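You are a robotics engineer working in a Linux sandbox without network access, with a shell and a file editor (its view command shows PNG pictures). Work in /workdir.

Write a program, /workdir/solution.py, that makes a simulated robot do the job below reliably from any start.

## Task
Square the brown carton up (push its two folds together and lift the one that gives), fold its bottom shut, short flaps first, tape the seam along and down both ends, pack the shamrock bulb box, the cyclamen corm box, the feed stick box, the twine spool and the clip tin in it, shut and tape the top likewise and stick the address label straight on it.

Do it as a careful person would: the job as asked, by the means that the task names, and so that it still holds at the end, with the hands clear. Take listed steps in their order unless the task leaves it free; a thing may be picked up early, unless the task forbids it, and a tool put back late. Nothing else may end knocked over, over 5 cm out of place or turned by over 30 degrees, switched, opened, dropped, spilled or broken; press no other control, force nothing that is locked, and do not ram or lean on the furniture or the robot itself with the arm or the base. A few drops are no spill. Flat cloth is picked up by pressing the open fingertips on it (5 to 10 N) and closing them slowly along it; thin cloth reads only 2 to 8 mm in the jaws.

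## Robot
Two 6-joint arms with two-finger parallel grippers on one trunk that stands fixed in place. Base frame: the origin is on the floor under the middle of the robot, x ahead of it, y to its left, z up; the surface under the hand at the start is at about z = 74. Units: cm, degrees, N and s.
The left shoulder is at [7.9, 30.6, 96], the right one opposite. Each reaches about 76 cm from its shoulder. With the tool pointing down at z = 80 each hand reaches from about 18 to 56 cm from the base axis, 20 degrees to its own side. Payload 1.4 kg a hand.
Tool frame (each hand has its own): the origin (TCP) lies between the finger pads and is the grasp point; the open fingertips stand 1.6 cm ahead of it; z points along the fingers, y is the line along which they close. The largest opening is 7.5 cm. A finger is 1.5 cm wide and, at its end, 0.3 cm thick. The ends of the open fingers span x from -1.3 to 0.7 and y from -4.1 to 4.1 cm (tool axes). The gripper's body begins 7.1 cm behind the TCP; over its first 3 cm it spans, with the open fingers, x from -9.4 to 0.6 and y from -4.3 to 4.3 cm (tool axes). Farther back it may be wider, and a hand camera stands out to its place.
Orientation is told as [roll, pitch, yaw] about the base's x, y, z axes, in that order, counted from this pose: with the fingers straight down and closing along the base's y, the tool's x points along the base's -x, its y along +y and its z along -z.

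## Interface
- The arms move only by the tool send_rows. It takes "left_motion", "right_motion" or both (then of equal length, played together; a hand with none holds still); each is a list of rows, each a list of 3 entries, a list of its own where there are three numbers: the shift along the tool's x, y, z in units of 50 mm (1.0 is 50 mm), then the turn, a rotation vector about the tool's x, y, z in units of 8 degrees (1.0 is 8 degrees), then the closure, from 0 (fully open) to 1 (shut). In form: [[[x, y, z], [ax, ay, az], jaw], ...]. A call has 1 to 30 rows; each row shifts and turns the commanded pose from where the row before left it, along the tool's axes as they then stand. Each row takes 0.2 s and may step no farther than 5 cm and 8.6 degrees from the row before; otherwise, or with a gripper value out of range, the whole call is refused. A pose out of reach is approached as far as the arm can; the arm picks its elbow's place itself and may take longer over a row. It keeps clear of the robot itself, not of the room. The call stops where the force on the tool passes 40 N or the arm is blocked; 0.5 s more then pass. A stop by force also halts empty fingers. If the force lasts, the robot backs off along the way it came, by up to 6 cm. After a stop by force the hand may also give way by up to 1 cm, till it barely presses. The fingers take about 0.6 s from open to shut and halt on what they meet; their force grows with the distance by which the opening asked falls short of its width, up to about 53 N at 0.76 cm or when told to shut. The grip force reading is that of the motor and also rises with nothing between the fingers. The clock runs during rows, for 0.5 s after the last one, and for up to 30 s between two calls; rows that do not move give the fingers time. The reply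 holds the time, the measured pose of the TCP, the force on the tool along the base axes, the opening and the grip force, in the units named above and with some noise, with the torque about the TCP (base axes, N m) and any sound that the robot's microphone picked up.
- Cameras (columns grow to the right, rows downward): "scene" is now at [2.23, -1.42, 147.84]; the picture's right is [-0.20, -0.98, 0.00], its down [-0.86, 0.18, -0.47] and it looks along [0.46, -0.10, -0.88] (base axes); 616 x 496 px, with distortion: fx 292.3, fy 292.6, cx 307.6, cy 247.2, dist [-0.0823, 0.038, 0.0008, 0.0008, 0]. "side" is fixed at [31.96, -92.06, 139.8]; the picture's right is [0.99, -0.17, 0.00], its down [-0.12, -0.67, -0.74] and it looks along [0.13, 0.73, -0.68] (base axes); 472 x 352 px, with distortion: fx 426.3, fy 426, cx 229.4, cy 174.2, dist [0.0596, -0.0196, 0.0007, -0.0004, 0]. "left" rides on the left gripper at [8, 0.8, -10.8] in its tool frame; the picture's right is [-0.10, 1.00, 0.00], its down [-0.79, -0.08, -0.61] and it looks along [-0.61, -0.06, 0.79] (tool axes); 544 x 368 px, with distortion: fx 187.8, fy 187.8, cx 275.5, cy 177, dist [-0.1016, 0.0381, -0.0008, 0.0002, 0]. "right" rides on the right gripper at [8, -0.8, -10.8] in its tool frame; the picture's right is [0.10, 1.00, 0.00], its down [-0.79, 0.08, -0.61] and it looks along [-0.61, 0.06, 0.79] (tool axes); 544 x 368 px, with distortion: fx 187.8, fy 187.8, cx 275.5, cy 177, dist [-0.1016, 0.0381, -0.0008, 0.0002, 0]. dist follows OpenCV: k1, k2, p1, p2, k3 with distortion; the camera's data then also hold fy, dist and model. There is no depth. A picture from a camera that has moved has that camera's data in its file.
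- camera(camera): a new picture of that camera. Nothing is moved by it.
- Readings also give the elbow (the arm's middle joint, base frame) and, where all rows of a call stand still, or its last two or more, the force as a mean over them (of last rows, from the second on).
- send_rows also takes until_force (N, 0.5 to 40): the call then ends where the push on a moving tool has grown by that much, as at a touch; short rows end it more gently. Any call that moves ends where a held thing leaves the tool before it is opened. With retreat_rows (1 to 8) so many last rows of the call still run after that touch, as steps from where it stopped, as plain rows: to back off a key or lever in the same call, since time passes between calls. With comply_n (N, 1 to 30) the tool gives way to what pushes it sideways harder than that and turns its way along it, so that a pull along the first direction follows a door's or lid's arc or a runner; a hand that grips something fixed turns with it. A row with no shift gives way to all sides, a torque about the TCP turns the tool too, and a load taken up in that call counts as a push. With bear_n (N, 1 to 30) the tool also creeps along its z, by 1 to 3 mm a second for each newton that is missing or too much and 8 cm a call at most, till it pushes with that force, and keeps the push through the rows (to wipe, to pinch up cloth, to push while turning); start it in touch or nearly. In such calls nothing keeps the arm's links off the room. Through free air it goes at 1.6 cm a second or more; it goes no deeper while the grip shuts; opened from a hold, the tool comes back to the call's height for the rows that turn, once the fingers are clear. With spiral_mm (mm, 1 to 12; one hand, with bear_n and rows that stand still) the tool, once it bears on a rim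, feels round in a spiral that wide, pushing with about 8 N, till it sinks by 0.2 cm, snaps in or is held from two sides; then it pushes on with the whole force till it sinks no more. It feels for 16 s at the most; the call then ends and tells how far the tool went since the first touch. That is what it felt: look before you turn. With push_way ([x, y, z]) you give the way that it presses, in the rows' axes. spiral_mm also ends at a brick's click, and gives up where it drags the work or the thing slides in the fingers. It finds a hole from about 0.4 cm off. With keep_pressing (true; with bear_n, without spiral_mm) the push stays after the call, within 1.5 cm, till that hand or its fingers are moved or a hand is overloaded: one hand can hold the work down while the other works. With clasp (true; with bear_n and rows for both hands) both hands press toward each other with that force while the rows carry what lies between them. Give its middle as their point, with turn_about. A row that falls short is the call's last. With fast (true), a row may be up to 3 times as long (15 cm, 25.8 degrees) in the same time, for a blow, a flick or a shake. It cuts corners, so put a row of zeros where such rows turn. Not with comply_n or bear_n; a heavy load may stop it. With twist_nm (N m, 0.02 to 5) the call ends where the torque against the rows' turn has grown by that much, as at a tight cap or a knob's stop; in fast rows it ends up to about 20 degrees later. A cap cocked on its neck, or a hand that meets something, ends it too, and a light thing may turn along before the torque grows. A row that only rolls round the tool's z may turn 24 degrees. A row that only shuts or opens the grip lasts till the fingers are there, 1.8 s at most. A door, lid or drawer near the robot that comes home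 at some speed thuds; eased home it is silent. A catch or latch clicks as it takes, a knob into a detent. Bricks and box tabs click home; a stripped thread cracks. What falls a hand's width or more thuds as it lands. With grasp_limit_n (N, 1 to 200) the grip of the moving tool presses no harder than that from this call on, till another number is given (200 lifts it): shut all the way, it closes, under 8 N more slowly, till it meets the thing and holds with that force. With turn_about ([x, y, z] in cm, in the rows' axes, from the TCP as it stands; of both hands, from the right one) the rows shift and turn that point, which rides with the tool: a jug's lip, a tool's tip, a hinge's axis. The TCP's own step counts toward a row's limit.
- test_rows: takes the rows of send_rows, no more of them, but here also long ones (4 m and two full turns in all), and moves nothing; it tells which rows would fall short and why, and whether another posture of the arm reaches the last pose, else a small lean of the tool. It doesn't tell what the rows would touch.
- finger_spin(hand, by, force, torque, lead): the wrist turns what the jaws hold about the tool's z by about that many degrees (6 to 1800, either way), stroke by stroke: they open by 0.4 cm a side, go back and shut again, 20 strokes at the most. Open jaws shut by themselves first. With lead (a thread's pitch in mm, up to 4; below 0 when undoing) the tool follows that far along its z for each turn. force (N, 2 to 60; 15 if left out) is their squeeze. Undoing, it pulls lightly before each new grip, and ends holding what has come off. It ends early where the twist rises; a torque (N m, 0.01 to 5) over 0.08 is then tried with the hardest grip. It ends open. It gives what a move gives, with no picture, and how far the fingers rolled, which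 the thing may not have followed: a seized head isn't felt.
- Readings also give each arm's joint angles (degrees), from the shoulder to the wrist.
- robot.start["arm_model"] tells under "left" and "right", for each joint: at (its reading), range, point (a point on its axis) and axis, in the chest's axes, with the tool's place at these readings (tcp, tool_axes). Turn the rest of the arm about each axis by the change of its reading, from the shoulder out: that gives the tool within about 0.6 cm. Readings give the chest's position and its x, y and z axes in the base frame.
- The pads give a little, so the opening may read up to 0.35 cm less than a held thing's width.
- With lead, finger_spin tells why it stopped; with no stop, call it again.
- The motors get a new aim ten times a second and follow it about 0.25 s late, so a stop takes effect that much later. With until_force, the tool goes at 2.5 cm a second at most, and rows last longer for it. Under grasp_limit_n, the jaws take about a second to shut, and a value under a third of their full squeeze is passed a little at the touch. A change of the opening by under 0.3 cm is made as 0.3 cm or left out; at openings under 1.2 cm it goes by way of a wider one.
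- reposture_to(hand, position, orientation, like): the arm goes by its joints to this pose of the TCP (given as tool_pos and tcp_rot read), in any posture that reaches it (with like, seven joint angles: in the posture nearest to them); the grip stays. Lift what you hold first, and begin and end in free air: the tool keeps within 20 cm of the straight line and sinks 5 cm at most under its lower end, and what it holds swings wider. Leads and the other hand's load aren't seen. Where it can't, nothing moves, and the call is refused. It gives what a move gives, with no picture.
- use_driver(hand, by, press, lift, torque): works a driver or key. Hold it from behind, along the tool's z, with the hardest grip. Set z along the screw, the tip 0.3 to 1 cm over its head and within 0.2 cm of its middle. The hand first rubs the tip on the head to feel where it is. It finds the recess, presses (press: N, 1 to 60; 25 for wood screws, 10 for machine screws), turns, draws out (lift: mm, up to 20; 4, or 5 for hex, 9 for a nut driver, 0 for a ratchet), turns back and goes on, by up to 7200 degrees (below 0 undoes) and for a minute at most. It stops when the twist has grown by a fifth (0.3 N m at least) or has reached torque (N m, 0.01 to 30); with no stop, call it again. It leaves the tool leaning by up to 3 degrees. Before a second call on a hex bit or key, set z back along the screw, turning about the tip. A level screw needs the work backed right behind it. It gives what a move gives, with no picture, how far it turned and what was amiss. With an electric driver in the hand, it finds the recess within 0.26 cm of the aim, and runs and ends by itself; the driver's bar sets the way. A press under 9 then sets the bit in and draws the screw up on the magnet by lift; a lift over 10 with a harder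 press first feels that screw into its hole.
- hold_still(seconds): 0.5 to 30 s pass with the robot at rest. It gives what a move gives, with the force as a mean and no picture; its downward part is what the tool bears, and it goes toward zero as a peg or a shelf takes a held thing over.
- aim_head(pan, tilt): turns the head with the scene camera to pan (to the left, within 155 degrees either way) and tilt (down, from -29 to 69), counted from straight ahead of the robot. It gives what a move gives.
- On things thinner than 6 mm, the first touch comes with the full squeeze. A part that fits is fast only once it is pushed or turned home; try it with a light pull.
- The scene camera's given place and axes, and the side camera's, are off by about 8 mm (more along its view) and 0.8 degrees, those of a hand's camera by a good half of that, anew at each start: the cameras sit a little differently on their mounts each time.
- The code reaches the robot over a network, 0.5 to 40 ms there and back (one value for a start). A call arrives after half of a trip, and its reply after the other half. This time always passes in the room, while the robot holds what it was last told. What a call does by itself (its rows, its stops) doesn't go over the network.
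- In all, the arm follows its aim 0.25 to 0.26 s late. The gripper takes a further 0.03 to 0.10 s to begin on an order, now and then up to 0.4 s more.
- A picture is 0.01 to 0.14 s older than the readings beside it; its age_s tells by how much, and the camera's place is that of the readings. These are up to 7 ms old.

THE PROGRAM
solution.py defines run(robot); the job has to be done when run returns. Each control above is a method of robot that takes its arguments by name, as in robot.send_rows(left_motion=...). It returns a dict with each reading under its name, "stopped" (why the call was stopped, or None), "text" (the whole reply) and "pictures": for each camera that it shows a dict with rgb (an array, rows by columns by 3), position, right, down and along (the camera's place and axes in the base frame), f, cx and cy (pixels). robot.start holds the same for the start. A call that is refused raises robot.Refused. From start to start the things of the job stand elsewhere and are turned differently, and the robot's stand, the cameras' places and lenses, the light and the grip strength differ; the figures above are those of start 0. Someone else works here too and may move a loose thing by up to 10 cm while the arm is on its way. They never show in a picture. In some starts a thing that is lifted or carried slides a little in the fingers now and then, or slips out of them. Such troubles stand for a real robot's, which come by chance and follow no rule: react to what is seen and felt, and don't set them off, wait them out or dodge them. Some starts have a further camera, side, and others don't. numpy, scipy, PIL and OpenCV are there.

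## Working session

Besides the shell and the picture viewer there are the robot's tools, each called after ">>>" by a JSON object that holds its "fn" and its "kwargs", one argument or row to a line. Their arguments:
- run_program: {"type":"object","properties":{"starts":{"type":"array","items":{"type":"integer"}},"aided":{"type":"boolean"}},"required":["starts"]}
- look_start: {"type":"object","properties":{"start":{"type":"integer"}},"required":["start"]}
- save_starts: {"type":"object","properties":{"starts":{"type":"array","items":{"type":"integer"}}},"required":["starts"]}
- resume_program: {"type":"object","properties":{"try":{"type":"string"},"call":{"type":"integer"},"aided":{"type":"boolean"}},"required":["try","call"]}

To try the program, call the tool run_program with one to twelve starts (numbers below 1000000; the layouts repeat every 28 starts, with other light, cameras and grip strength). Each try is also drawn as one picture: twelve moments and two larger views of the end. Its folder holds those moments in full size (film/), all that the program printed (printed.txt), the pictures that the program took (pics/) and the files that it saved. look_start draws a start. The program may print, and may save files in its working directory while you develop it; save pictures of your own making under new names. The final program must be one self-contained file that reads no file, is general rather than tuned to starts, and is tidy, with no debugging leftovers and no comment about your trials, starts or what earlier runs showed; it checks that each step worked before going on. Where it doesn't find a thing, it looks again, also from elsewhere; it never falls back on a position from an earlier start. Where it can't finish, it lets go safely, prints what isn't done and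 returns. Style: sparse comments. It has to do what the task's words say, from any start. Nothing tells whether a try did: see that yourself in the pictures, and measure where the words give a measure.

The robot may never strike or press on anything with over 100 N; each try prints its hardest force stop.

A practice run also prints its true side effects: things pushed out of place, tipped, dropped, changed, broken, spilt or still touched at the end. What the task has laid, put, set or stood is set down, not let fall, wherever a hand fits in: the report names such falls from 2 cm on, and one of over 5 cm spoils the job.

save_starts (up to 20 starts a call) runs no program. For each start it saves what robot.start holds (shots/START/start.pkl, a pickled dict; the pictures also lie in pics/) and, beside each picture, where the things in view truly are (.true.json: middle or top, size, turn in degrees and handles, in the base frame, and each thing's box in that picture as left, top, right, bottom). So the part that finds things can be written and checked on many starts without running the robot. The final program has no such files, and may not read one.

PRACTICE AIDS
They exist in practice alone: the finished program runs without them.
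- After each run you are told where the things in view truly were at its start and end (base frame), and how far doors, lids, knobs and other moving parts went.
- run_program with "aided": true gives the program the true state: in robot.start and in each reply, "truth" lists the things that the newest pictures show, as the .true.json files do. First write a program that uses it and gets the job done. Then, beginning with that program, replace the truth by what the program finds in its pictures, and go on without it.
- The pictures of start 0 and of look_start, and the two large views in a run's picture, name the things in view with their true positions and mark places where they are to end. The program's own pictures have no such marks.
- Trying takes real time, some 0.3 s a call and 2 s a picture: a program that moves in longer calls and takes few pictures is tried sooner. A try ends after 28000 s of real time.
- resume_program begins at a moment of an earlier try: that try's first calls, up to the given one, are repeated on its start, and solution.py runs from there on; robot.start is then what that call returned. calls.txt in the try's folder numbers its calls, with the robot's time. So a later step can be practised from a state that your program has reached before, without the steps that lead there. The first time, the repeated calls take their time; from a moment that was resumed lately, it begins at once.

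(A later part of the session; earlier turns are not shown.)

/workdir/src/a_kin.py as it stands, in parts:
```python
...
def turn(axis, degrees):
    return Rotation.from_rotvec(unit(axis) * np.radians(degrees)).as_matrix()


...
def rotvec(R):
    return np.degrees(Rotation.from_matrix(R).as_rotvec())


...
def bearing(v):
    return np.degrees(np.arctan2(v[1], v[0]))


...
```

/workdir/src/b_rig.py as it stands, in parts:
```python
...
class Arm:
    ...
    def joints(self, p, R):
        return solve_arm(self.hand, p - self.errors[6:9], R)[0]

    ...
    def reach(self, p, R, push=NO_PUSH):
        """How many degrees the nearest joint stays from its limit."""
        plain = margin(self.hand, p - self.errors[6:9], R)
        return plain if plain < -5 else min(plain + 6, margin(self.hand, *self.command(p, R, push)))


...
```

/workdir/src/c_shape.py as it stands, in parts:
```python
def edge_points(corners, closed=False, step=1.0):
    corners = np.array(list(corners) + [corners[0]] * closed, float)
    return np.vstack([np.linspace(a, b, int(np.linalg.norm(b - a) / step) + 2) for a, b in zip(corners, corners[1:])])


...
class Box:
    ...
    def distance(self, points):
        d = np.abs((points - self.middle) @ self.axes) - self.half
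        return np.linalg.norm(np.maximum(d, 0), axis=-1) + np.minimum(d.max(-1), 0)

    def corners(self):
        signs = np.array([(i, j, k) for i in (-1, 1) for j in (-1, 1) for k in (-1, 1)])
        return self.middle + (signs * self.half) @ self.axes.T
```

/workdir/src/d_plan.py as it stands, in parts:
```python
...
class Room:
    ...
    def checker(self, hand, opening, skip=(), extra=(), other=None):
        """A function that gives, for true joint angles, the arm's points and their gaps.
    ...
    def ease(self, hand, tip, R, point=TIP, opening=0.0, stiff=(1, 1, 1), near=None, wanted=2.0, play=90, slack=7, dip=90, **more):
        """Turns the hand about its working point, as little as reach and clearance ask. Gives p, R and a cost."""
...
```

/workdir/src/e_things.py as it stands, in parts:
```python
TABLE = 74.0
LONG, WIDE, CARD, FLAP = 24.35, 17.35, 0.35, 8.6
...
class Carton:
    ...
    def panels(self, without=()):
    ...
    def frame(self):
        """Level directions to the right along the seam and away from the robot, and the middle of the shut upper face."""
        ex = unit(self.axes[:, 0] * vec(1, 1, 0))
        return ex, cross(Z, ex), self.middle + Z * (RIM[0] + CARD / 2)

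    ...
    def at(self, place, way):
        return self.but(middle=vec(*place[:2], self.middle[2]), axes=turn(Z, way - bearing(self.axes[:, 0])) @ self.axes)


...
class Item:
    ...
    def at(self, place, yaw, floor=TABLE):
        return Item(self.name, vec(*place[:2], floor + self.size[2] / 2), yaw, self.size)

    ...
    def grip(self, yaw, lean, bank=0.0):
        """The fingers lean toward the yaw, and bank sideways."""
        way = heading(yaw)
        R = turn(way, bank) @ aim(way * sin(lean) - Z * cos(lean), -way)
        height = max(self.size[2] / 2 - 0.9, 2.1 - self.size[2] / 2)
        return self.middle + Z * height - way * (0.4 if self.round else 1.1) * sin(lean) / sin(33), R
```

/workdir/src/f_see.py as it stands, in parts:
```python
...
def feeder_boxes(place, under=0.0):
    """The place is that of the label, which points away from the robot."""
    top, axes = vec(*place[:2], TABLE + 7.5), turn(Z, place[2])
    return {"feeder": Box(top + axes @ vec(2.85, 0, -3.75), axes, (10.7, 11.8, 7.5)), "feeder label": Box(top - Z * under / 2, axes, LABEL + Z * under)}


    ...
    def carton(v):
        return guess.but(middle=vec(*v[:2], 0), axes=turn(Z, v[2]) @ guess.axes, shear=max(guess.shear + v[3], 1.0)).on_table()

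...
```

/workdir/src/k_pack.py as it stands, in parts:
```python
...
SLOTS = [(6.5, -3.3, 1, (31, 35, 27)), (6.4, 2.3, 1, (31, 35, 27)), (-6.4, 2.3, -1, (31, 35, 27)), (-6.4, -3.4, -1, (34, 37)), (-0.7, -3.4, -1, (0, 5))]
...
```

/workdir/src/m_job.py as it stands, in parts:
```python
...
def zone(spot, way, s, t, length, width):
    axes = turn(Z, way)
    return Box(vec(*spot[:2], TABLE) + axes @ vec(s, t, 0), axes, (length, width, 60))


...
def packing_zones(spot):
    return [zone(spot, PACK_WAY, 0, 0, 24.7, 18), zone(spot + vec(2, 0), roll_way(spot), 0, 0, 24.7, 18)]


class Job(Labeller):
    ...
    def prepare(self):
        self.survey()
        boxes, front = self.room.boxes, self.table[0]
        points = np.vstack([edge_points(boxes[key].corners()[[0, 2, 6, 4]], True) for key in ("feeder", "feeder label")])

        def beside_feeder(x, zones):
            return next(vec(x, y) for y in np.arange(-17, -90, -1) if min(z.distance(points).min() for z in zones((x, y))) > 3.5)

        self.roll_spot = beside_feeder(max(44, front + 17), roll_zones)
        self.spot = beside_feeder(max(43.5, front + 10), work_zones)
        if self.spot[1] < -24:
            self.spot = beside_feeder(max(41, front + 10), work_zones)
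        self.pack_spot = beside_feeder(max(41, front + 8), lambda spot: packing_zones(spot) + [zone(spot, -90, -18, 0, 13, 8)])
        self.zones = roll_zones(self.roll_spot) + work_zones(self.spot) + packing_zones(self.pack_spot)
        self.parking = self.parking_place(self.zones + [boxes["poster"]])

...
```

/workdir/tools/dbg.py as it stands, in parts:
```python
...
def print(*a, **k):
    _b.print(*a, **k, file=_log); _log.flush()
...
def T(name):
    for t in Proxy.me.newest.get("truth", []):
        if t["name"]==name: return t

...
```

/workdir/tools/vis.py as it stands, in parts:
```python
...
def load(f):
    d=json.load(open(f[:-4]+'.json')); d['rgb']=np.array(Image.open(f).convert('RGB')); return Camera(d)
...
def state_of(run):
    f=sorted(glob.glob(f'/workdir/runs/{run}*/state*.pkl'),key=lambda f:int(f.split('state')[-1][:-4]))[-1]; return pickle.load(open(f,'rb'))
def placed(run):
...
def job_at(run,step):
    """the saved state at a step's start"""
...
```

```bash
cd /workdir && cat src/c_shape.py src/d_plan.py
```

```text
def edge_points(corners, closed=False, step=1.0):
    corners = np.array(list(corners) + [corners[0]] * closed, float)
    return np.vstack([np.linspace(a, b, int(np.linalg.norm(b - a) / step) + 2) for a, b in zip(corners, corners[1:])])


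@lru_cache(64)
def hand_points(opening):
    """Points on the fingers, and on the rest of the hand, in the tool's frame."""
    fingers, body = [], []
    for side in (-1, 1):
        for inner in (0, 1):
            outline = [(0.7, 2.8, -6), (0.7, 2.8, -4.7), (0.7, 0.3, 1.6), (-0.6, 0.3, 1.6), (-3, 1.2, -1.2), (-6.5, 2.4, -4), (-9.4, 2.8, -5.3)]
            fingers.append(edge_points([(x, side * (opening / 2 + y * (1 - inner)), z) for x, y, z in outline], True))
    for z in (-6, -8.4):
        body.append(edge_points([(0.6, 4.5, z), (-9.4, 4.5, z), (-9.4, -4.5, z), (0.6, -4.5, z)], True, 1.5))
    ring = np.radians(np.arange(0, 360, 45))
    for z in (-10.5, -13, -16, -19):
        body.append(np.column_stack([2.9 * np.cos(ring) - HAND_SIDE, 2.9 * np.sin(ring), z + 0 * ring]))
    body.append(edge_points([(-1.5, 0, -12.2), (8, 0, -12.2)]))
    for y in (-1.9, 1.9):
        body.append([(7.3, y, -12), (8.9, y, -10.4), (10.5, y, -12), (8.9, y, -13.6)])
    return np.vstack(fingers), np.vstack(body)


def arm_balls(hand, q, tool=np.zeros((0, 3))):
    """Middles and radii of balls that cover the arm from the shoulder to the wrist, followed by the tool's points."""
    points, axes, p, R = chain(hand, q)
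    along = (points[3] - points[2]) / FORE
    crook = points[2] + along * 4.5 + cross(along, axes[2]) * 4.8
    arm = [np.linspace(points[1], points[2], 5), np.linspace(crook, points[3], 6), points[4], points[4] + axes[4] * 5.3]
    return np.vstack([*arm, tool @ R.T + p]), np.r_[4.5, 4.5, 4.5, 4.5, 5.5, 5.3, 4.2, 3.7, 3.5, 3.5, 4, 3.3, 3.7, np.zeros(len(tool))]


class Box:
    def __init__(self, middle, axes, size, name=""):
        self.middle, self.axes, self.half, self.name = np.array(middle, float), axes, np.array(size, float) / 2, name

    def distance(self, points):
        d = np.abs((points - self.middle) @ self.axes) - self.half
        return np.linalg.norm(np.maximum(d, 0), axis=-1) + np.minimum(d.max(-1), 0)

    def corners(self):
        signs = np.array([(i, j, k) for i in (-1, 1) for j in (-1, 1) for k in (-1, 1)])
        return self.middle + (signs * self.half) @ self.axes.T


TIP, FRONT = vec(0, 0, 1.6), vec(0.7, 0, 1.6)
PLATFORM = Box((0, 0, 76), np.eye(3), (32, 100, 20))
MAST = Box((0, 0, 115), np.eye(3), (8, 8, 70))
LOWEST = vec(-115, -80, 27, -80, -79, -109)
HIGHEST = vec(115, 108, 166, 80, 79, 109)


class Room:
    """What the arms have to keep clear of, and free paths among it."""

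    def __init__(self, rig):
        self.rig = rig
        self.boxes = {}
        self.held = {h: np.zeros((0, 3)) for h in HANDS}
        self.rng = np.random.default_rng(0)

    def forget(self, name):
        self.boxes = {key: box for key, box in self.boxes.items() if not key.startswith(name)}

    def checker(self, hand, opening, skip=(), extra=(), other=None):
        """A function that gives, for true joint angles, the arm's points and their gaps.
        The robot keeps its arms apart by their readings, so they need room there too."""
        errors, partner = self.rig.arms[hand].errors, self.rig.arms[HANDS[hand == "left"]]
        own = np.vstack([*hand_points(opening), self.held[hand]])
        boxes = [b for key, b in self.boxes.items() if not key.startswith(tuple(skip))] + [PLATFORM, MAST, *extra]
        axes = np.hstack([b.axes for b in boxes])
        middles = np.hstack([b.middle @ b.axes for b in boxes])
        halves = np.hstack([b.half for b in boxes])
        balls, radii, read = shoulder(hand) - np.outer([2, 8], Z), vec(5, 5), []
        for p, R, jaw, *_ in [self.rig.goal[partner.hand]] if other is None else other:
            q, tool = partner.joints(p, R), np.vstack(hand_points(7.5 * (1 - jaw)))[::3]
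            points, thick = arm_balls(partner.hand, q, np.vstack([tool, self.held[partner.hand]]))
            balls, radii = np.vstack([balls, points + partner.errors[6:9]]), np.r_[radii, thick + 1.5]
            read.append(arm_balls(partner.hand, q - partner.errors[:6], tool))

        def gaps(q):
            points, thick = (part[4:] for part in arm_balls(hand, q, own))
            points = points + errors[6:9]
            d = (np.abs(points @ axes - middles) - halves).reshape(len(points), -1, 3)
            d = np.sqrt((np.maximum(d, 0) ** 2).sum(-1)) + np.minimum(d.max(-1), 0)
            d = np.minimum(d.min(1), (cdist(points, balls) - radii).min(1))
            for at, size in read:
                d = np.minimum(d, (cdist(arm_balls(hand, q - errors[:6], own)[0][4:], at) - size).min(1) - 2.6)
            return points, d - thick
        return gaps

    def ease(self, hand, tip, R, point=TIP, opening=0.0, stiff=(1, 1, 1), near=None, wanted=2.0, play=90, slack=7, dip=90, **more):
        """Turns the hand about its working point, as little as reach and clearance ask. Gives p, R and a cost."""
        gaps, arm = self.checker(hand, opening, **more), self.rig.arms[hand]
        ends = point + np.outer([-0.5, 0.5], Y) * opening

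        def faults(v):
            axes = R @ from_rotvec(v)
            p = tip - axes @ point
            q, spare = solve_arm(hand, p - arm.errors[6:9], axes)[:2]
            points, d = gaps(q)
            away = cdist(points, ends @ axes.T + p).min(1)
            short = np.maximum(np.minimum(wanted, 0.3 * (away - 2.5)) - d, 0) * (away > 1.5)
            asked = q - arm.errors[:6]
            limits = np.maximum(np.r_[LOWEST + slack - asked, asked - HIGHEST + slack, 8 - spare, -57 * (axes[2, 2] + sin(dip))], 0)
            smooth = 0 * v if near is None else rotvec(near.T @ axes) * 0.06
            return np.r_[v * stiff * 0.05, max(np.hypot(*v[:2]) - play, 0) * 0.5, smooth, limits * 0.5, 2.5 * short.max(), 0.5 * np.linalg.norm(short)]

        first = np.zeros(3) if near is None else rotvec(R.T @ near) * (np.array(stiff) < 5)
        fit = least_squares(lambda u: faults(u - 1000), first + 1000, diff_step=3e-4, x_scale=10, max_nfev=15, ftol=3e-3)
        R = R @ from_rotvec(fit.x - 1000)
        return tip - R @ point, R, fit.cost

    def stroke(self, hand, tips, choices, scenes=None, others=None, after=None, **more):
        """Poses along a working point's path, from the best of several nominal orientations (one, or one a step)."""
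        best = (np.inf,)
        for rank, choice in enumerate(choices):
            poses, parts, near = [], [], after
            for i, tip in enumerate(tips):
                here = dict(more, **({"extra": scenes[i]} if scenes else {}), **({"other": [others[i]]} if others else {}))
                p, near, part = self.ease(hand, tip, choice if np.ndim(choice) == 2 else choice[i], near=near, **here)
                poses.append((p, near))
                parts.append(part)
                cost = (sum(parts) / len(tips) + max(parts)) / 2
                if cost + 0.1 * rank > best[0]:
                    break
            else:
                best = (cost + 0.1 * rank, cost, poses)
        self.cost = best[1]
        return best[2]

    def path(self, hand, q0, q1, gap, wanted):
        """Joint angles along a way that keeps the wanted gap, or as much of it as the two ends allow."""
        zero = self.rig.arms[hand].errors[:6]
        low, high = np.minimum(LOWEST + zero, np.minimum(q0, q1)), np.maximum(HIGHEST + zero, np.maximum(q0, q1))
        weight = vec(1, 1, 0.8, 0.45, 0.35, 0.3)
        ends = [(q, min(wanted, gap(q)) - 0.25) for q in (q0, q1)]

        def length(a, b):
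            return np.linalg.norm((a - b) * weight, axis=-1)

        def free(a, b):
            count = int(length(a, b) / 1.5) + 2
            for i in self.rng.permutation(count):
                q = a + (b - a) * i / (count - 1)
                if gap(q) < min([wanted] + [g + 0.06 * wanted * length(q, e) for e, g in ends]):
                    return False
            return True

        route = [q0, q1] if free(q0, q1) else None
        trees = [[[q0]], [[q1]]]
        for attempt in range(1200):
            if route:
                break
            tree, other = trees[attempt % 2], trees[1 - attempt % 2]
            target = np.clip(q0 + (q1 - q0) * self.rng.random(6) + self.rng.normal(size=6) * (8 + attempt / 15) / weight, low, high)
            near = min(tree, key=lambda branch: length(branch[-1], target))
            target = near[-1] + (target - near[-1]) * min(1, self.rng.uniform(4, 30) / (length(near[-1], target) + 1e-9))
            if free(near[-1], target):
                tree.append(near + [target])
                near = min(other, key=lambda branch: length(branch[-1], target))
                if free(target, near[-1]):
                    route = (tree[-1] + near[::-1])[::1 - 2 * (attempt % 2)]
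        if not route and wanted > 0.7:
            return self.path(hand, q0, q1, gap, wanted / 2)
        if not route:
            raise Failed(f"no free way for the {hand} arm")
        for _ in range(40 if len(route) > 2 else 0):
            if len(route) > 2:
                i, j = np.sort(self.rng.choice(len(route) - 1, 2, replace=False))
                a, b = (route[k] + (route[k + 1] - route[k]) * self.rng.random() for k in (i, j))
                if free(a, b):
                    route = route[:i + 1] + [a, b] + route[j + 1:]
        along = np.r_[0, np.cumsum([max(length(a, b), np.abs(a - b).max() * 0.5) + 1e-9 for a, b in zip(route, route[1:])])]
        stations = np.linspace(0, along[-1], int(along[-1] / 3) + 2)[1:]
        return np.column_stack([np.interp(stations, along, column) for column in np.array(route).T])

    def travel(self, hand, p, R, jaw=None, wanted=3.0, **more):
        rig, arm = self.rig, self.rig.arms[hand]
        jaw = rig.goal[hand][2] if jaw is None else jaw
        near, R = reachable(hand, p - arm.errors[6:9], R)
        if np.linalg.norm(near + arm.errors[6:9] - p) > 2:
            raise Failed(f"the {hand} arm does not reach {np.round(p)}")
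        p = near + arm.errors[6:9]
        gaps = self.checker(hand, max(rig.opening(hand), 7.5 * (1 - jaw)), **more)
        route = self.path(hand, arm.joints(*rig.goal[hand][:2]), arm.joints(p, R), lambda q: gaps(q)[1].min(), wanted)
        poses = [chain(hand, q)[2:] for q in route]
        arrived = rig.follow({hand: [(at + arm.errors[6:9], axes, jaw, NO_PUSH) for at, axes in poses]}, step=4.8, spin=8.3)
        if arrived:
            rig.settle(hand)
        return arrived
```

```bash
cd /workdir && cat > /tmp/v8.py <<'E'
exec(open('/workdir/tools/vis.py').read())
from multiprocessing import Pool
runs=['111_start5','111_start24','111_start23','111_start2','111_start13','108_start10','108_start12','111_start7']
def one(run):
    J,rs=job_at(run,6); carton=J.carton; ex,ey,_=carton.frame(); out=[f"{run} {carton.middle[:2].round(0)} flaps {carton.flaps[1]}"]
    for slot,name in zip(SLOTS,('shamrock bulb box','shamrock bulb box','feed stick box','clip tin','twine spool')):
        item=J.items[name]; line=f'  {slot[0]:5} '
        for t in (2.3,2.8,3.3,3.8):
            t*=np.sign(slot[1])
            placed=item.at(carton.middle+ex*slot[0]+ey*t,bearing(ex*slot[2]),TABLE+2*CARD)
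            p0,R0=placed.grip(placed.yaw,slot[3][0]); foot=R0.T@(placed.middle-p0-Z*placed.size[2]/2)
            p,R,c=J.room.ease("right",p0+R0@foot,R0,foot,item.size[1]+1,(2,4,6),wanted=1.0,skip=("table","item"),extra=carton.panels(),other=())
            g=J.room.checker('right',item.size[1]+1,("table","item"),carton.panels(),())
            pts,d=g(J.rig.arms['right'].joints(p,R)); k=d.argmin()
            line+=f"| t{t:4} c{c:4.1f} gap{d.min():4.1f}@{k:3} turn{rotvec(R0.T@R).round().astype(int)} "
        out.append(line)
    return '\n'.join(out)
with Pool(2) as p: print('\n'.join(p.map(one,runs[:5])))
E
python3 /tmp/v8.py
```

```text
111_start5 [ 42. -17.] flaps [0. 0. 0. 0.]
    6.5 | t-2.3 c 0.4 gap 0.9@ 11 turn[ 3  1 -2] | t-2.8 c 1.0 gap 0.7@ 11 turn[ 5  2 -2] | t-3.3 c 6.2 gap-0.0@ 33 turn[-2  1 -1] | t-3.8 c 3.6 gap 0.3@ 11 turn[ 9  3 -3] 
    6.4 | t 2.3 c 0.5 gap 0.8@ 19 turn[-10  -1   1] | t 2.8 c 0.7 gap 0.7@ 19 turn[-11  -1   1] | t 3.3 c 0.9 gap 0.7@ 19 turn[-12  -1   1] | t 3.8 c 1.1 gap 0.6@ 19 turn[-14  -2   1] 
   -6.4 | t 2.3 c 0.4 gap-0.1@103 turn[ 9  0 -1] | t 2.8 c 0.6 gap-0.1@103 turn[10  0  0] | t 3.3 c 6.0 gap-0.2@103 turn[21  3  0] | t 3.8 c 0.9 gap-0.2@145 turn[13 -1  0] 
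   -6.4 | t-2.3 c 0.6 gap 0.1@ 19 turn[-4  0  0] | t-2.8 c 5.7 gap-0.1@ 97 turn[ 3  0 -1] | t-3.3 c 5.6 gap-0.1@ 98 turn[0 0 1] | t-3.8 c 5.2 gap-0.1@115 turn[-2  0 -1] 
   -0.7 | t-2.3 c 0.1 gap 1.0@ 95 turn[-3  0  0] | t-2.8 c 0.3 gap 0.8@  8 turn[-6  0  0] | t-3.3 c 1.1 gap 0.6@  8 turn[-8  0  0] | t-3.8 c 2.3 gap 0.4@ 95 turn[-10   0   0] 
111_start24 [ 41. -26.] flaps [0. 0. 0. 0.]
    6.5 | t-2.3 c 0.1 gap 0.9@ 11 turn[3 0 0] | t-2.8 c 0.5 gap 0.7@ 11 turn[5 0 0] | t-3.3 c 6.2 gap-0.0@ 32 turn[-2  0  0] | t-3.8 c 6.3 gap-0.1@ 32 turn[ 0  0 -1] 
    6.4 | t 2.3 c 0.4 gap 0.9@ 19 turn[-9 -1  0] | t 2.8 c 5.4 gap-0.0@ 38 turn[-11   4  -2] | t 3.3 c 0.8 gap 0.7@ 19 turn[-12  -2   0] | t 3.8 c10.4 gap-0.1@221 turn[-13  11   0] 
   -6.4 | t 2.3 c 0.6 gap-0.1@103 turn[10  0  0] | t 2.8 c 0.8 gap-0.2@145 turn[11 -1  0] | t 3.3 c 1.0 gap-0.1@145 turn[13 -1 -1] | t 3.8 c21.3 gap-0.9@  7 turn[-8 17  0] 
   -6.4 | t-2.3 c 0.7 gap 0.2@ 19 turn[-4  0  0] | t-2.8 c 5.7 gap-0.1@ 97 turn[ 3  0 -1] | t-3.3 c 5.6 gap-0.1@ 98 turn[0 0 1] | t-3.8 c 5.2 gap-0.1@115 turn[-2  0 -1] 
   -0.7 | t-2.3 c 0.1 gap 0.9@  8 turn[-3  0  0] | t-2.8 c 0.5 gap 0.7@  8 turn[-5  0  0] | t-3.3 c 2.1 gap 0.4@  8 turn[-8  0 -2] | t-3.8 c 3.0 gap 0.3@  8 turn[-9  0  0] 
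111_start23 [ 41. -17.] flaps [0. 0. 0. 0.]
    6.5 | t-2.3 c 0.1 gap 0.9@ 11 turn[ 3  1 -1] | t-2.8 c 0.6 gap 0.7@ 11 turn[ 5  1 -1] | t-3.3 c 6.2 gap-0.0@ 33 turn[-1  0  0] | t-3.8 c 3.1 gap 0.3@ 11 turn[ 9  2 -2] 
    6.4 | t 2.3 c 0.5 gap 0.8@ 19 turn[-10  -1   0] | t 2.8 c 0.7 gap 0.7@ 19 turn[-11  -1   0] | t 3.3 c 0.8 gap 0.7@ 19 turn[-12  -1   0] | t 3.8 c 1.1 gap 0.6@ 19 turn[-14  -2   0] 
   -6.4 | t 2.3 c 0.5 gap-0.1@103 turn[9 0 0] | t 2.8 c 0.6 gap-0.1@103 turn[10  0  0] | t 3.3 c 8.2 gap-0.2@145 turn[23  4  0] | t 3.8 c 1.0 gap-0.1@145 turn[13 -2  0] 
   -6.4 | t-2.3 c 0.6 gap 0.1@ 19 turn[-4  0  0] | t-2.8 c 5.7 gap-0.1@ 97 turn[ 3  0 -1] | t-3.3 c 5.6 gap-0.1@ 98 turn[0 0 1] | t-3.8 c 5.2 gap-0.1@115 turn[-2  0 -1] 
   -0.7 | t-2.3 c 0.1 gap 1.0@ 95 turn[-3  0  0] | t-2.8 c 0.4 gap 0.8@  8 turn[-6  0  0] | t-3.3 c 1.2 gap 0.6@ 95 turn[-8  0  0] | t-3.8 c 2.6 gap 0.3@  8 turn[-10   0   0] 
111_start2 [ 43. -16.] flaps [0. 0. 0. 0.]
    6.5 | t-2.3 c 1.4 gap 0.7@ 11 turn[ 1  1 -4] | t-2.8 c 2.2 gap 0.6@ 38 turn[ 4  2 -4] | t-3.3 c 7.4 gap-0.1@ 46 turn[ 0  2 -4] | t-3.8 c 5.3 gap 0.2@ 11 turn[ 8  2 -6] 
    6.4 | t 2.3 c 0.5 gap 0.8@ 19 turn[-10  -1   0] | t 2.8 c 0.7 gap 0.7@ 19 turn[-11  -1   1] | t 3.3 c 0.9 gap 0.7@ 19 turn[-12  -1   1] | t 3.8 c 1.1 gap 0.6@ 19 turn[-14  -2   1] 
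   -6.4 | t 2.3 c 0.5 gap-0.1@103 turn[9 0 0] | t 2.8 c 0.6 gap-0.1@103 turn[10  0  0] | t 3.3 c 0.8 gap-0.2@103 turn[11  0 -1] | t 3.8 c 1.0 gap-0.1@145 turn[13 -1  0] 
   -6.4 | t-2.3 c 0.6 gap 0.1@ 19 turn[-4  0  0] | t-2.8 c 5.7 gap-0.1@ 97 turn[ 3  0 -1] | t-3.3 c 5.6 gap-0.1@ 98 turn[0 0 1] | t-3.8 c 5.2 gap-0.1@115 turn[-2  0 -1] 
   -0.7 | t-2.3 c 0.1 gap 1.0@ 95 turn[-3  0  0] | t-2.8 c 0.4 gap 0.8@ 95 turn[-6  0  0] | t-3.3 c 1.2 gap 0.6@ 95 turn[-8  0  0] | t-3.8 c 2.6 gap 0.3@  8 turn[-10   0   0] 
111_start13 [ 42. -25.] flaps [0. 0. 0. 0.]
    6.5 | t-2.3 c 0.1 gap 0.9@ 11 turn[3 0 0] | t-2.8 c 0.5 gap 0.7@ 11 turn[5 0 0] | t-3.3 c 6.2 gap-0.0@ 32 turn[-2  0  0] | t-3.8 c 6.3 gap-0.1@ 32 turn[ 0  0 -1] 
    6.4 | t 2.3 c 0.5 gap 0.8@ 19 turn[-9 -1  0] | t 2.8 c 5.4 gap-0.0@ 38 turn[-11   4  -2] | t 3.3 c 0.8 gap 0.7@ 19 turn[-12  -1   0] | t 3.8 c 1.6 gap 0.6@  8 turn[-11   1   3] 
   -6.4 | t 2.3 c 0.6 gap-0.1@103 turn[10  0  0] | t 2.8 c 0.8 gap-0.2@103 turn[11  0 -1] | t 3.3 c 0.9 gap-0.1@145 turn[13 -1  0] | t 3.8 c11.6 gap-0.1@ 40 turn[12 15  0] 
   -6.4 | t-2.3 c 0.7 gap 0.2@ 19 turn[-4  0  0] | t-2.8 c 5.7 gap-0.1@ 97 turn[ 3  0 -1] | t-3.3 c 5.6 gap-0.1@ 98 turn[0 0 1] | t-3.8 c 5.2 gap-0.1@115 turn[-2  0 -1] 
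   -0.7 | t-2.3 c 0.1 gap 0.9@  8 turn[-3  0  0] | t-2.8 c 0.5 gap 0.7@ 95 turn[-5  0  0] | t-3.3 c 1.4 gap 0.5@  8 turn[-7  0  0] | t-3.8 c 2.9 gap 0.3@ 95 turn[-9  0  0] 
```

```bash
cd /workdir && cat > /tmp/v8.py <<'E'
exec(open('/workdir/tools/vis.py').read())
from multiprocessing import Pool
runs=['111_start5','111_start24','111_start2','108_start10','108_start12','111_start7']
def one(run):
    J,rs=job_at(run,6); carton=J.carton; ex,ey,_=carton.frame(); out=[f"{run} {carton.middle[:2].round(0)} flaps {carton.flaps[1]}"]
    for slot,name in zip(SLOTS,('shamrock bulb box','shamrock bulb box','feed stick box','clip tin','clip tin')):
        item=J.items[name]; line=f'  {slot[0]:5} '
        for t,b in ((3.4,12),(3.9,14),(4.4,17),(4.9,20)):
            t*=np.sign(slot[1])
            placed=item.at(carton.middle+ex*slot[0]+ey*t,bearing(ex*slot[2]),TABLE+2*CARD)
            p0,R0=placed.grip(placed.yaw,slot[3][0]); foot=R0.T@(placed.middle-p0-Z*placed.size[2]/2)
            R1=turn(ex,b*np.sign(t))@R0
            p,R,c=J.room.ease("right",p0+R0@foot,R1,foot,item.size[1]+1,(2,4,6),wanted=1.0,skip=("table","item"),extra=carton.panels(),other=())
            g=J.room.checker('right',item.size[1]+1,("table","item"),carton.panels(),())
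            pts,d=g(J.rig.arms['right'].joints(p,R)); k=d.argmin()
            line+=f"| t{t:4} c{c:4.1f} gap{d.min():4.1f}@{k:3} {(np.array([ex,ey,Z])@rotvec(R@R0.T)).round().astype(int)} m{J.rig.arms['right'].reach(p,R):.0f}"
        out.append(line)
    return '\n'.join(out)
with Pool(2) as p: print('\n'.join(p.map(one,runs[:4])))
E
python3 /tmp/v8.py
```

```text
111_start5 [ 42. -17.] flaps [0. 0. 0. 0.]
    6.5 | t-3.4 c 1.5 gap 0.4@ 11 [-9  0  2] m16| t-3.9 c 2.7 gap 0.2@ 11 [-11  -1   1] m16| t-4.4 c 4.3 gap-0.0@ 11 [-14  -2   2] m16| t-4.9 c 5.8 gap-0.1@ 15 [-12   0   4] m19
    6.4 | t 3.4 c 0.1 gap 0.5@ 19 [14  1  2] m16| t 3.9 c 0.1 gap 0.4@ 19 [16  1  2] m16| t 4.4 c 0.1 gap 0.2@ 19 [19  0  2] m16| t 4.9 c 0.1 gap 0.0@ 19 [22  0  2] m16
   -6.4 | t 3.4 c 0.0 gap-0.1@145 [12  0  0] m43| t 3.9 c 0.0 gap-0.1@105 [15  0 -1] m44| t 4.4 c 0.0 gap-0.2@145 [19  0 -1] m44| t 4.9 c 0.1 gap-0.1@106 [23  0 -2] m44
   -6.4 | t-3.4 c 5.8 gap-0.1@ 93 [-7  0 -3] m48| t-3.9 c 5.5 gap-0.1@ 94 [-11  -1  -2] m47| t-4.4 c 5.5 gap-0.1@ 99 [-12  -1  -3] m49| t-4.9 c 5.2 gap-0.2@ 63 [-15   0  -6] m52
   -0.7 | t-3.4 c 2.6 gap 0.3@ 95 [-9  0  0] m39| t-3.9 c 4.5 gap 0.0@  8 [-11   0  -2] m36| t-4.4 c 5.5 gap-0.1@113 [-6  2  0] m46| t-4.9 c 3.9 gap-0.2@110 [-9 -1  1] m41
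111_start24 [ 41. -26.] flaps [0. 0. 0. 0.]
    6.5 | t-3.4 c 2.0 gap 0.3@ 11 [-8  0  2] m28| t-3.9 c 5.8 gap-0.1@ 49 [-8  0  3] m29| t-4.4 c 5.4 gap-0.1@ 11 [-13   0   3] m28| t-4.9 c 5.9 gap-0.1@ 45 [-11   1   5] m32
    6.4 | t 3.4 c 0.0 gap 0.6@ 19 [12  0  0] m25| t 3.9 c 0.0 gap 0.4@ 19 [16  0  1] m26| t 4.4 c 0.0 gap 0.2@ 19 [19  0  1] m26| t 4.9 c 0.0 gap-0.0@ 19 [22  0  1] m27
   -6.4 | t 3.4 c 0.0 gap-0.1@105 [14  0 -1] m34| t 3.9 c 0.0 gap-0.1@105 [15  0 -1] m34| t 4.4 c 0.0 gap-0.2@145 [19  0 -1] m35| t 4.9 c 0.1 gap-0.1@106 [23  0 -2] m35
   -6.4 | t-3.4 c 6.0 gap-0.1@ 97 [-6  0 -4] m38| t-3.9 c 6.0 gap-0.2@ 61 [-9  0 -3] m36| t-4.4 c 5.7 gap-0.1@129 [-10   0  -5] m39| t-4.9 c 5.9 gap-0.1@101 [-12   0  -4] m38
   -0.7 | t-3.4 c 3.5 gap 0.2@ 95 [-9  0 -1] m41| t-3.9 c 6.3 gap-0.1@  8 [-10   1  -4] m44| t-4.4 c 6.6 gap-0.1@ 98 [-10   1   2] m38| t-4.9 c 3.9 gap-0.2@110 [-9  0  1] m40
111_start2 [ 43. -16.] flaps [0. 0. 0. 0.]
    6.5 | t-3.4 c 2.0 gap 0.3@ 11 [-9  1  3] m15| t-3.9 c 5.9 gap-0.1@  9 [-9  1  4] m16| t-4.4 c 5.7 gap-0.1@  9 [-12   0   4] m15| t-4.9 c 5.3 gap-0.1@ 15 [-14  -3   6] m16
    6.4 | t 3.4 c 0.4 gap 0.3@ 19 [17 -1  5] m15| t 3.9 c 0.4 gap 0.2@ 19 [19 -1  5] m15| t 4.4 c 0.4 gap 0.0@ 19 [22 -1  4] m15| t 4.9 c 0.4 gap-0.2@ 19 [25 -1  4] m15
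   -6.4 | t 3.4 c 0.0 gap-0.1@145 [13  0  0] m47| t 3.9 c 0.0 gap-0.1@105 [15  0 -1] m47| t 4.4 c 0.0 gap-0.2@145 [19  0 -1] m48| t 4.9 c 0.1 gap-0.1@106 [23  0 -2] m48
   -6.4 | t-3.4 c 3.7 gap-0.1@ 61 [-10   0  -1] m45| t-3.9 c 5.6 gap-0.2@ 61 [-9 -1 -5] m51| t-4.4 c 5.4 gap-0.1@ 21 [-13  -1  -5] m45| t-4.9 c 5.8 gap-0.1@101 [-12  -1  -5] m48
   -0.7 | t-3.4 c 2.8 gap 0.2@  8 [-9  0  0] m32| t-3.9 c 4.7 gap 0.0@  8 [-11   0  -1] m29| t-4.4 c 5.5 gap-0.2@110 [ 1 -2  1] m49| t-4.9 c 5.0 gap-0.2@100 [-12   1   4] m31
108_start10 [ 41. -22.] flaps [0. 0. 0. 0.]
    6.5 | t-3.4 c 2.0 gap 0.3@ 11 [-8  0  2] m23| t-3.9 c 3.4 gap 0.1@ 11 [-11  -1   2] m23| t-4.4 c 5.2 gap-0.1@ 11 [-13   1   3] m25| t-4.9 c 5.9 gap-0.1@ 45 [-11   0   5] m26
    6.4 | t 3.4 c 0.0 gap 0.6@ 19 [13  0  0] m21| t 3.9 c 0.0 gap 0.4@ 19 [16  0  1] m22| t 4.4 c 0.0 gap 0.2@ 19 [19  0  1] m22| t 4.9 c 0.0 gap-0.0@ 19 [22  0  1] m22
   -6.4 | t 3.4 c 0.0 gap-0.1@145 [13  0 -1] m38| t 3.9 c 0.0 gap-0.1@105 [15  0 -1] m38| t 4.4 c 0.0 gap-0.2@145 [19  0 -1] m39| t 4.9 c 0.1 gap-0.1@106 [23  0 -2] m39
   -6.4 | t-3.4 c 6.0 gap-0.1@ 97 [-6 -1 -5] m43| t-3.9 c 6.0 gap-0.2@ 19 [-9  0 -3] m41| t-4.4 c 6.0 gap-0.2@ 61 [-9  0 -5] m44| t-4.9 c 6.0 gap-0.2@101 [-12   0  -4] m42
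   -0.7 | t-3.4 c 3.4 gap 0.2@  8 [-9  0  0] m36| t-3.9 c 5.7 gap-0.1@ 95 [-11   0  -3] m34| t-4.4 c 5.6 gap-0.1@100 [-6  0  2] m42| t-4.9 c 3.9 gap-0.2@110 [-9  0  1] m38
```

```bash
cd /workdir && cat > /tmp/v9.py <<'E'
exec(open('/workdir/tools/vis.py').read())
import os
for d in sorted(glob.glob('/workdir/runs/1[01][481]_*'),key=lambda d:int(d.split('start')[-1])):
    run=d.split('/')[-1]
    sts=[pickle.load(open(f,'rb')) for f in glob.glob(d+'/state*.pkl')]; s=[x for x in sts if x['step']==1][0]
    fe=s['job']['feeder']; front=s['job']['table'][0]; boxes=feeder_boxes(fe,7.5)
    points=np.vstack([edge_points(boxes[key].corners()[[0,2,6,4]],True) for key in boxes])
    def bf(x,zones): return next(y for y in np.arange(-17,-90,-1) if min(z.distance(points).min() for z in zones((x,y)))>3.5)
    x=max(41,front+8)
    print(run,fe.round(0),round(front),'roll',s['job']['roll_spot'].round(),'spot',s['job']['spot'].round(),'pack',bf(x,packing_zones),[bf(x,lambda p:packing_zones(p)+[zone(p,-90,-18,0,13,w)]) for w in (4,6,8,10)])
E
python3 /tmp/v9.py; grep -n "def clasp_plan" -A48 src/h_square.py
```

```text
104_start0 [ 64.  -5. -12.] 30 roll [ 47. -25.] spot [ 44. -17.] pack -17 [np.int64(-17), np.int64(-17), np.int64(-17), np.int64(-17)]
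108_start1 [55. 18. 23.] 25 roll [ 44. -17.] spot [ 44. -17.] pack -17 [np.int64(-17), np.int64(-17), np.int64(-17), np.int64(-17)]
111_start2 [ 68.  -3. -23.] 35 roll [ 52. -24.] spot [ 45. -17.] pack -17 [np.int64(-17), np.int64(-17), np.int64(-17), np.int64(-17)]
104_start2 [ 68.  -3. -23.] 35 roll [ 52. -24.] spot [ 45. -17.] pack -17 [np.int64(-17), np.int64(-17), np.int64(-17), np.int64(-17)]
104_start3 [65.  3.  5.] 34 roll [ 51. -19.] spot [ 44. -17.] pack -17 [np.int64(-17), np.int64(-17), np.int64(-17), np.int64(-17)]
108_start4 [59. 14. -1.] 29 roll [ 46. -17.] spot [ 44. -17.] pack -17 [np.int64(-17), np.int64(-17), np.int64(-17), np.int64(-17)]
111_start5 [58. 14. -1.] 28 roll [ 45. -17.] spot [ 44. -17.] pack -17 [np.int64(-17), np.int64(-17), np.int64(-17), np.int64(-17)]
108_start5 [58. 14. -1.] 28 roll [ 45. -17.] spot [ 44. -17.] pack -17 [np.int64(-17), np.int64(-17), np.int64(-17), np.int64(-17)]
104_start6 [57. -2.  5.] 24 roll [ 44. -24.] spot [ 44. -24.] pack -23 [np.int64(-23), np.int64(-23), np.int64(-23), np.int64(-23)]
111_start7 [64.  4. -1.] 35 roll [ 52. -18.] spot [ 45. -17.] pack -17 [np.int64(-17), np.int64(-17), np.int64(-17), np.int64(-17)]
104_start7 [64.  4. -1.] 35 roll [ 52. -18.] spot [ 45. -17.] pack -17 [np.int64(-17), np.int64(-17), np.int64(-17), np.int64(-17)]
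111_start8 [60.  9. -6.] 29 roll [ 46. -17.] spot [ 44. -17.] pack -17 [np.int64(-17), np.int64(-17), np.int64(-17), np.int64(-17)]
104_start8 [60.  9. -6.] 29 roll [ 46. -17.] spot [ 44. -17.] pack -17 [np.int64(-17), np.int64(-17), np.int64(-17), np.int64(-17)]
104_start9 [53. 10. -8.] 24 roll [ 44. -17.] spot [ 44. -17.] pack -17 [np.int64(-17), np.int64(-20), np.int64(-21), np.int64(-21)]
193:    def clasp_plan(self, place, way, roll, lift):
194-        """The shut right fingertips on one end wall, and on the other the open left ones, which turn the carton and keep it square.
195-        Fingers hold on a wall only while they are nearly level. Gives the carton's states, the hands' poses, the left opening and a cost."""
196-        room, carton = self.room, self.carton
197-        start = bearing(carton.axes[:, 0])
198-        square = 92 + np.clip(0.5 * (90 - carton.shear), -6, 6) if carton.limp else 90.0
199-        states = [carton] * 2
200-        for s in np.linspace(0, 1, 7):
201-            state = carton.but(shear=carton.shear + (square - carton.shear) * min(2 * s, 1)).rolled(roll * s)
202-            states.append(state.at(carton.middle + (vec(*place, 0) - carton.middle) * s, start + wrap(way - start) * s).on_table(lift))
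203-        states += [states[-1].on_table(-0.2), states[-1].on_table()]
204-        ups = np.sign(np.round(carton.axes[2] + states[-1].axes[2]))
205-        scenes, frames = [c.panels() for c in states], [c.frame() for c in states]
206-        low = carton.stance == UPRIGHT and not roll and not self.packed
207-        away = np.r_[1, np.zeros(len(states) - 2), 1]
208-        tips = {h: [c.wall(i)[0] - c.wall(i)[1] * 4.5 * ups[1] + c.axes[:, 2] * (1.5 + low) * ups[2] + c.wall(i)[2] * (CARD / 2 + 3 * off) + Z * 2.5 * off
209-                    for c, off in zip(states, away)] for h, i in zip(HANDS, (3, 1))}
210-        if low:
211-            choices = [[aim(ex * cos(30) - Z * sin(30), ey * side) for ex, ey, _ in frames] for side in (-1, 1)]
212-            left = room.stroke("left", tips["left"], choices, scenes, stiff=(3, 1, 1), play=8, other=())
213-        else:
214-            sides = [side for side in (Z, -Z, Y, -Y)[:2 if carton.limp else 4] if max(c.axes[2] @ side for c in states) < 0.3]
215-            choices = [[aim(-c.wall(3)[2], c.axes @ side) for c in states] for side in sides]
216-            left = room.stroke("left", tips["left"], choices, scenes, opening=CLASP, stiff=(30, 0.8, 30), play=15 if roll else 30, slack=2, dip=9, other=())
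217-        cost = room.cost
218-        for rises, more in (((22, 10), dict(play=10, dip=10)), ((40, 65, 90), dict(play=30))):
219-            choices = [[aim(-ex, Z * sin(a) - ey * cos(a)) @ turn(Y, -27) for ex, ey, _ in frames] for a in rises]
220-            right = room.stroke("right", tips["right"], choices, scenes, point=FRONT, stiff=(3, 0.8, 1), slack=0, other=(), **more)
221-            if roll or room.cost < 8:
222-                break
223-        return states, {"left": left, "right": right}, CLASP * (not low), cost + room.cost
224-
225-    def carry(self, place, way, roll=0, lift=1.2):
226-        """Takes the carton between both hands, rolls it about its seam and sets it down at a place, with the seam a given way."""
227-        rig = self.rig
228-        for _ in range(5):
229-            states, poses, opening, _ = self.clasp_plan(place, way, roll, lift)
230-            if self.clear(self.zones + swept_zones(poses["left"], opening), 0.8):
231-                continue
232-            squeeze = np.array([c.axes[:, 0] for c in states[1:-1]]) * (8.5 if roll else 13 if not opening else 11 if self.packed else 7)
233-            paths = {"left": pressed(poses["left"][1:-1], jaw_for(opening), squeeze), "right": pressed(poses["right"][1:-1], 1, -squeeze)}
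234-            for h in HANDS:
235-                self.go(h, *poses[h][0], paths[h][0][2])
236-            if moved(self.carton, self.see_carton()) < 1:
237-                break
238-        else:
239-            raise Failed("the carton does not stay where it is")
240-        self.must({h: [paths[h][0][:3]] for h in HANDS}, step=0.7)
241-        self.must({h: [(None, None, None, (paths[h][0][3][0] * k / 5, TIP)) for k in range(1, 6)] for h in HANDS})Traceback (most recent call last):
  File "/tmp/v9.py", line 5, in <module>
    sts=[pickle.load(open(f,'rb')) for f in glob.glob(d+'/state*.pkl')]; s=[x for x in sts if x['step']==1][0]
                                                                           ~~~~~~~~~~~~~~~~~~~~~~~~~~~~~~~~^^^
IndexError: list index out of range
```

```bash
cd /workdir && sed -i "s/s=\[x for x in sts if x\['step'\]==1\]\[0\]/s=([x for x in sts if x['step']==1] or [0])[0]\n    if not s or int(d.split('start')[-1])<9: continue/; s/next(y for/next(int(y) for/" /tmp/v9.py && python3 /tmp/v9.py | awk '$NF!="-17]"'
```

```text
104_start9 [53. 10. -8.] 24 roll [ 44. -17.] spot [ 44. -17.] pack -17 [-17, -20, -21, -21]
108_start10 [55. -1.  8.] 25 roll [ 44. -23.] spot [ 44. -24.] pack -23 [-23, -23, -23, -29]
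104_start11 [54.  8.  6.] 30 roll [ 47. -17.] spot [ 44. -17.] pack -17 [-17, -17, -21, -24]
111_start13 [59. -6. -0.] 29 roll [ 46. -27.] spot [ 41. -17.] pack -26 [-26, -26, -26, -26]
104_start13 [59. -6. -0.] 29 roll [ 46. -27.] spot [ 41. -17.] pack -26 [-26, -26, -26, -26]
108_start16 [54.  4. -1.] 25 roll [ 44. -18.] spot [ 44. -19.] pack -18 [-18, -18, -26, -27]
104_start17 [55.  0. -2.] 24 roll [ 44. -21.] spot [ 44. -23.] pack -21 [-21, -21, -21, -30]
111_start20 [54. -7. -5.] 24 roll [ 44. -28.] spot [ 41. -28.] pack -28 [-28, -28, -37, -38]
104_start20 [54. -7. -5.] 24 roll [ 44. -28.] spot [ 41. -28.] pack -28 [-28, -28, -37, -38]
104_start22 [54. -1. -0.] 25 roll [ 44. -22.] spot [ 44. -24.] pack -22 [-22, -22, -31, -32]
111_start24 [ 53.   3. -22.] 20 roll [ 44. -21.] spot [ 44. -20.] pack -19 [-19, -26, -26, -29]
111_start25 [ 55.   5. -13.] 29 roll [ 46. -18.] spot [ 44. -17.] pack -17 [-17, -17, -17, -24]
111_start26 [54.  9. -1.] 24 roll [ 44. -17.] spot [ 44. -17.] pack -17 [-17, -17, -21, -22]
```

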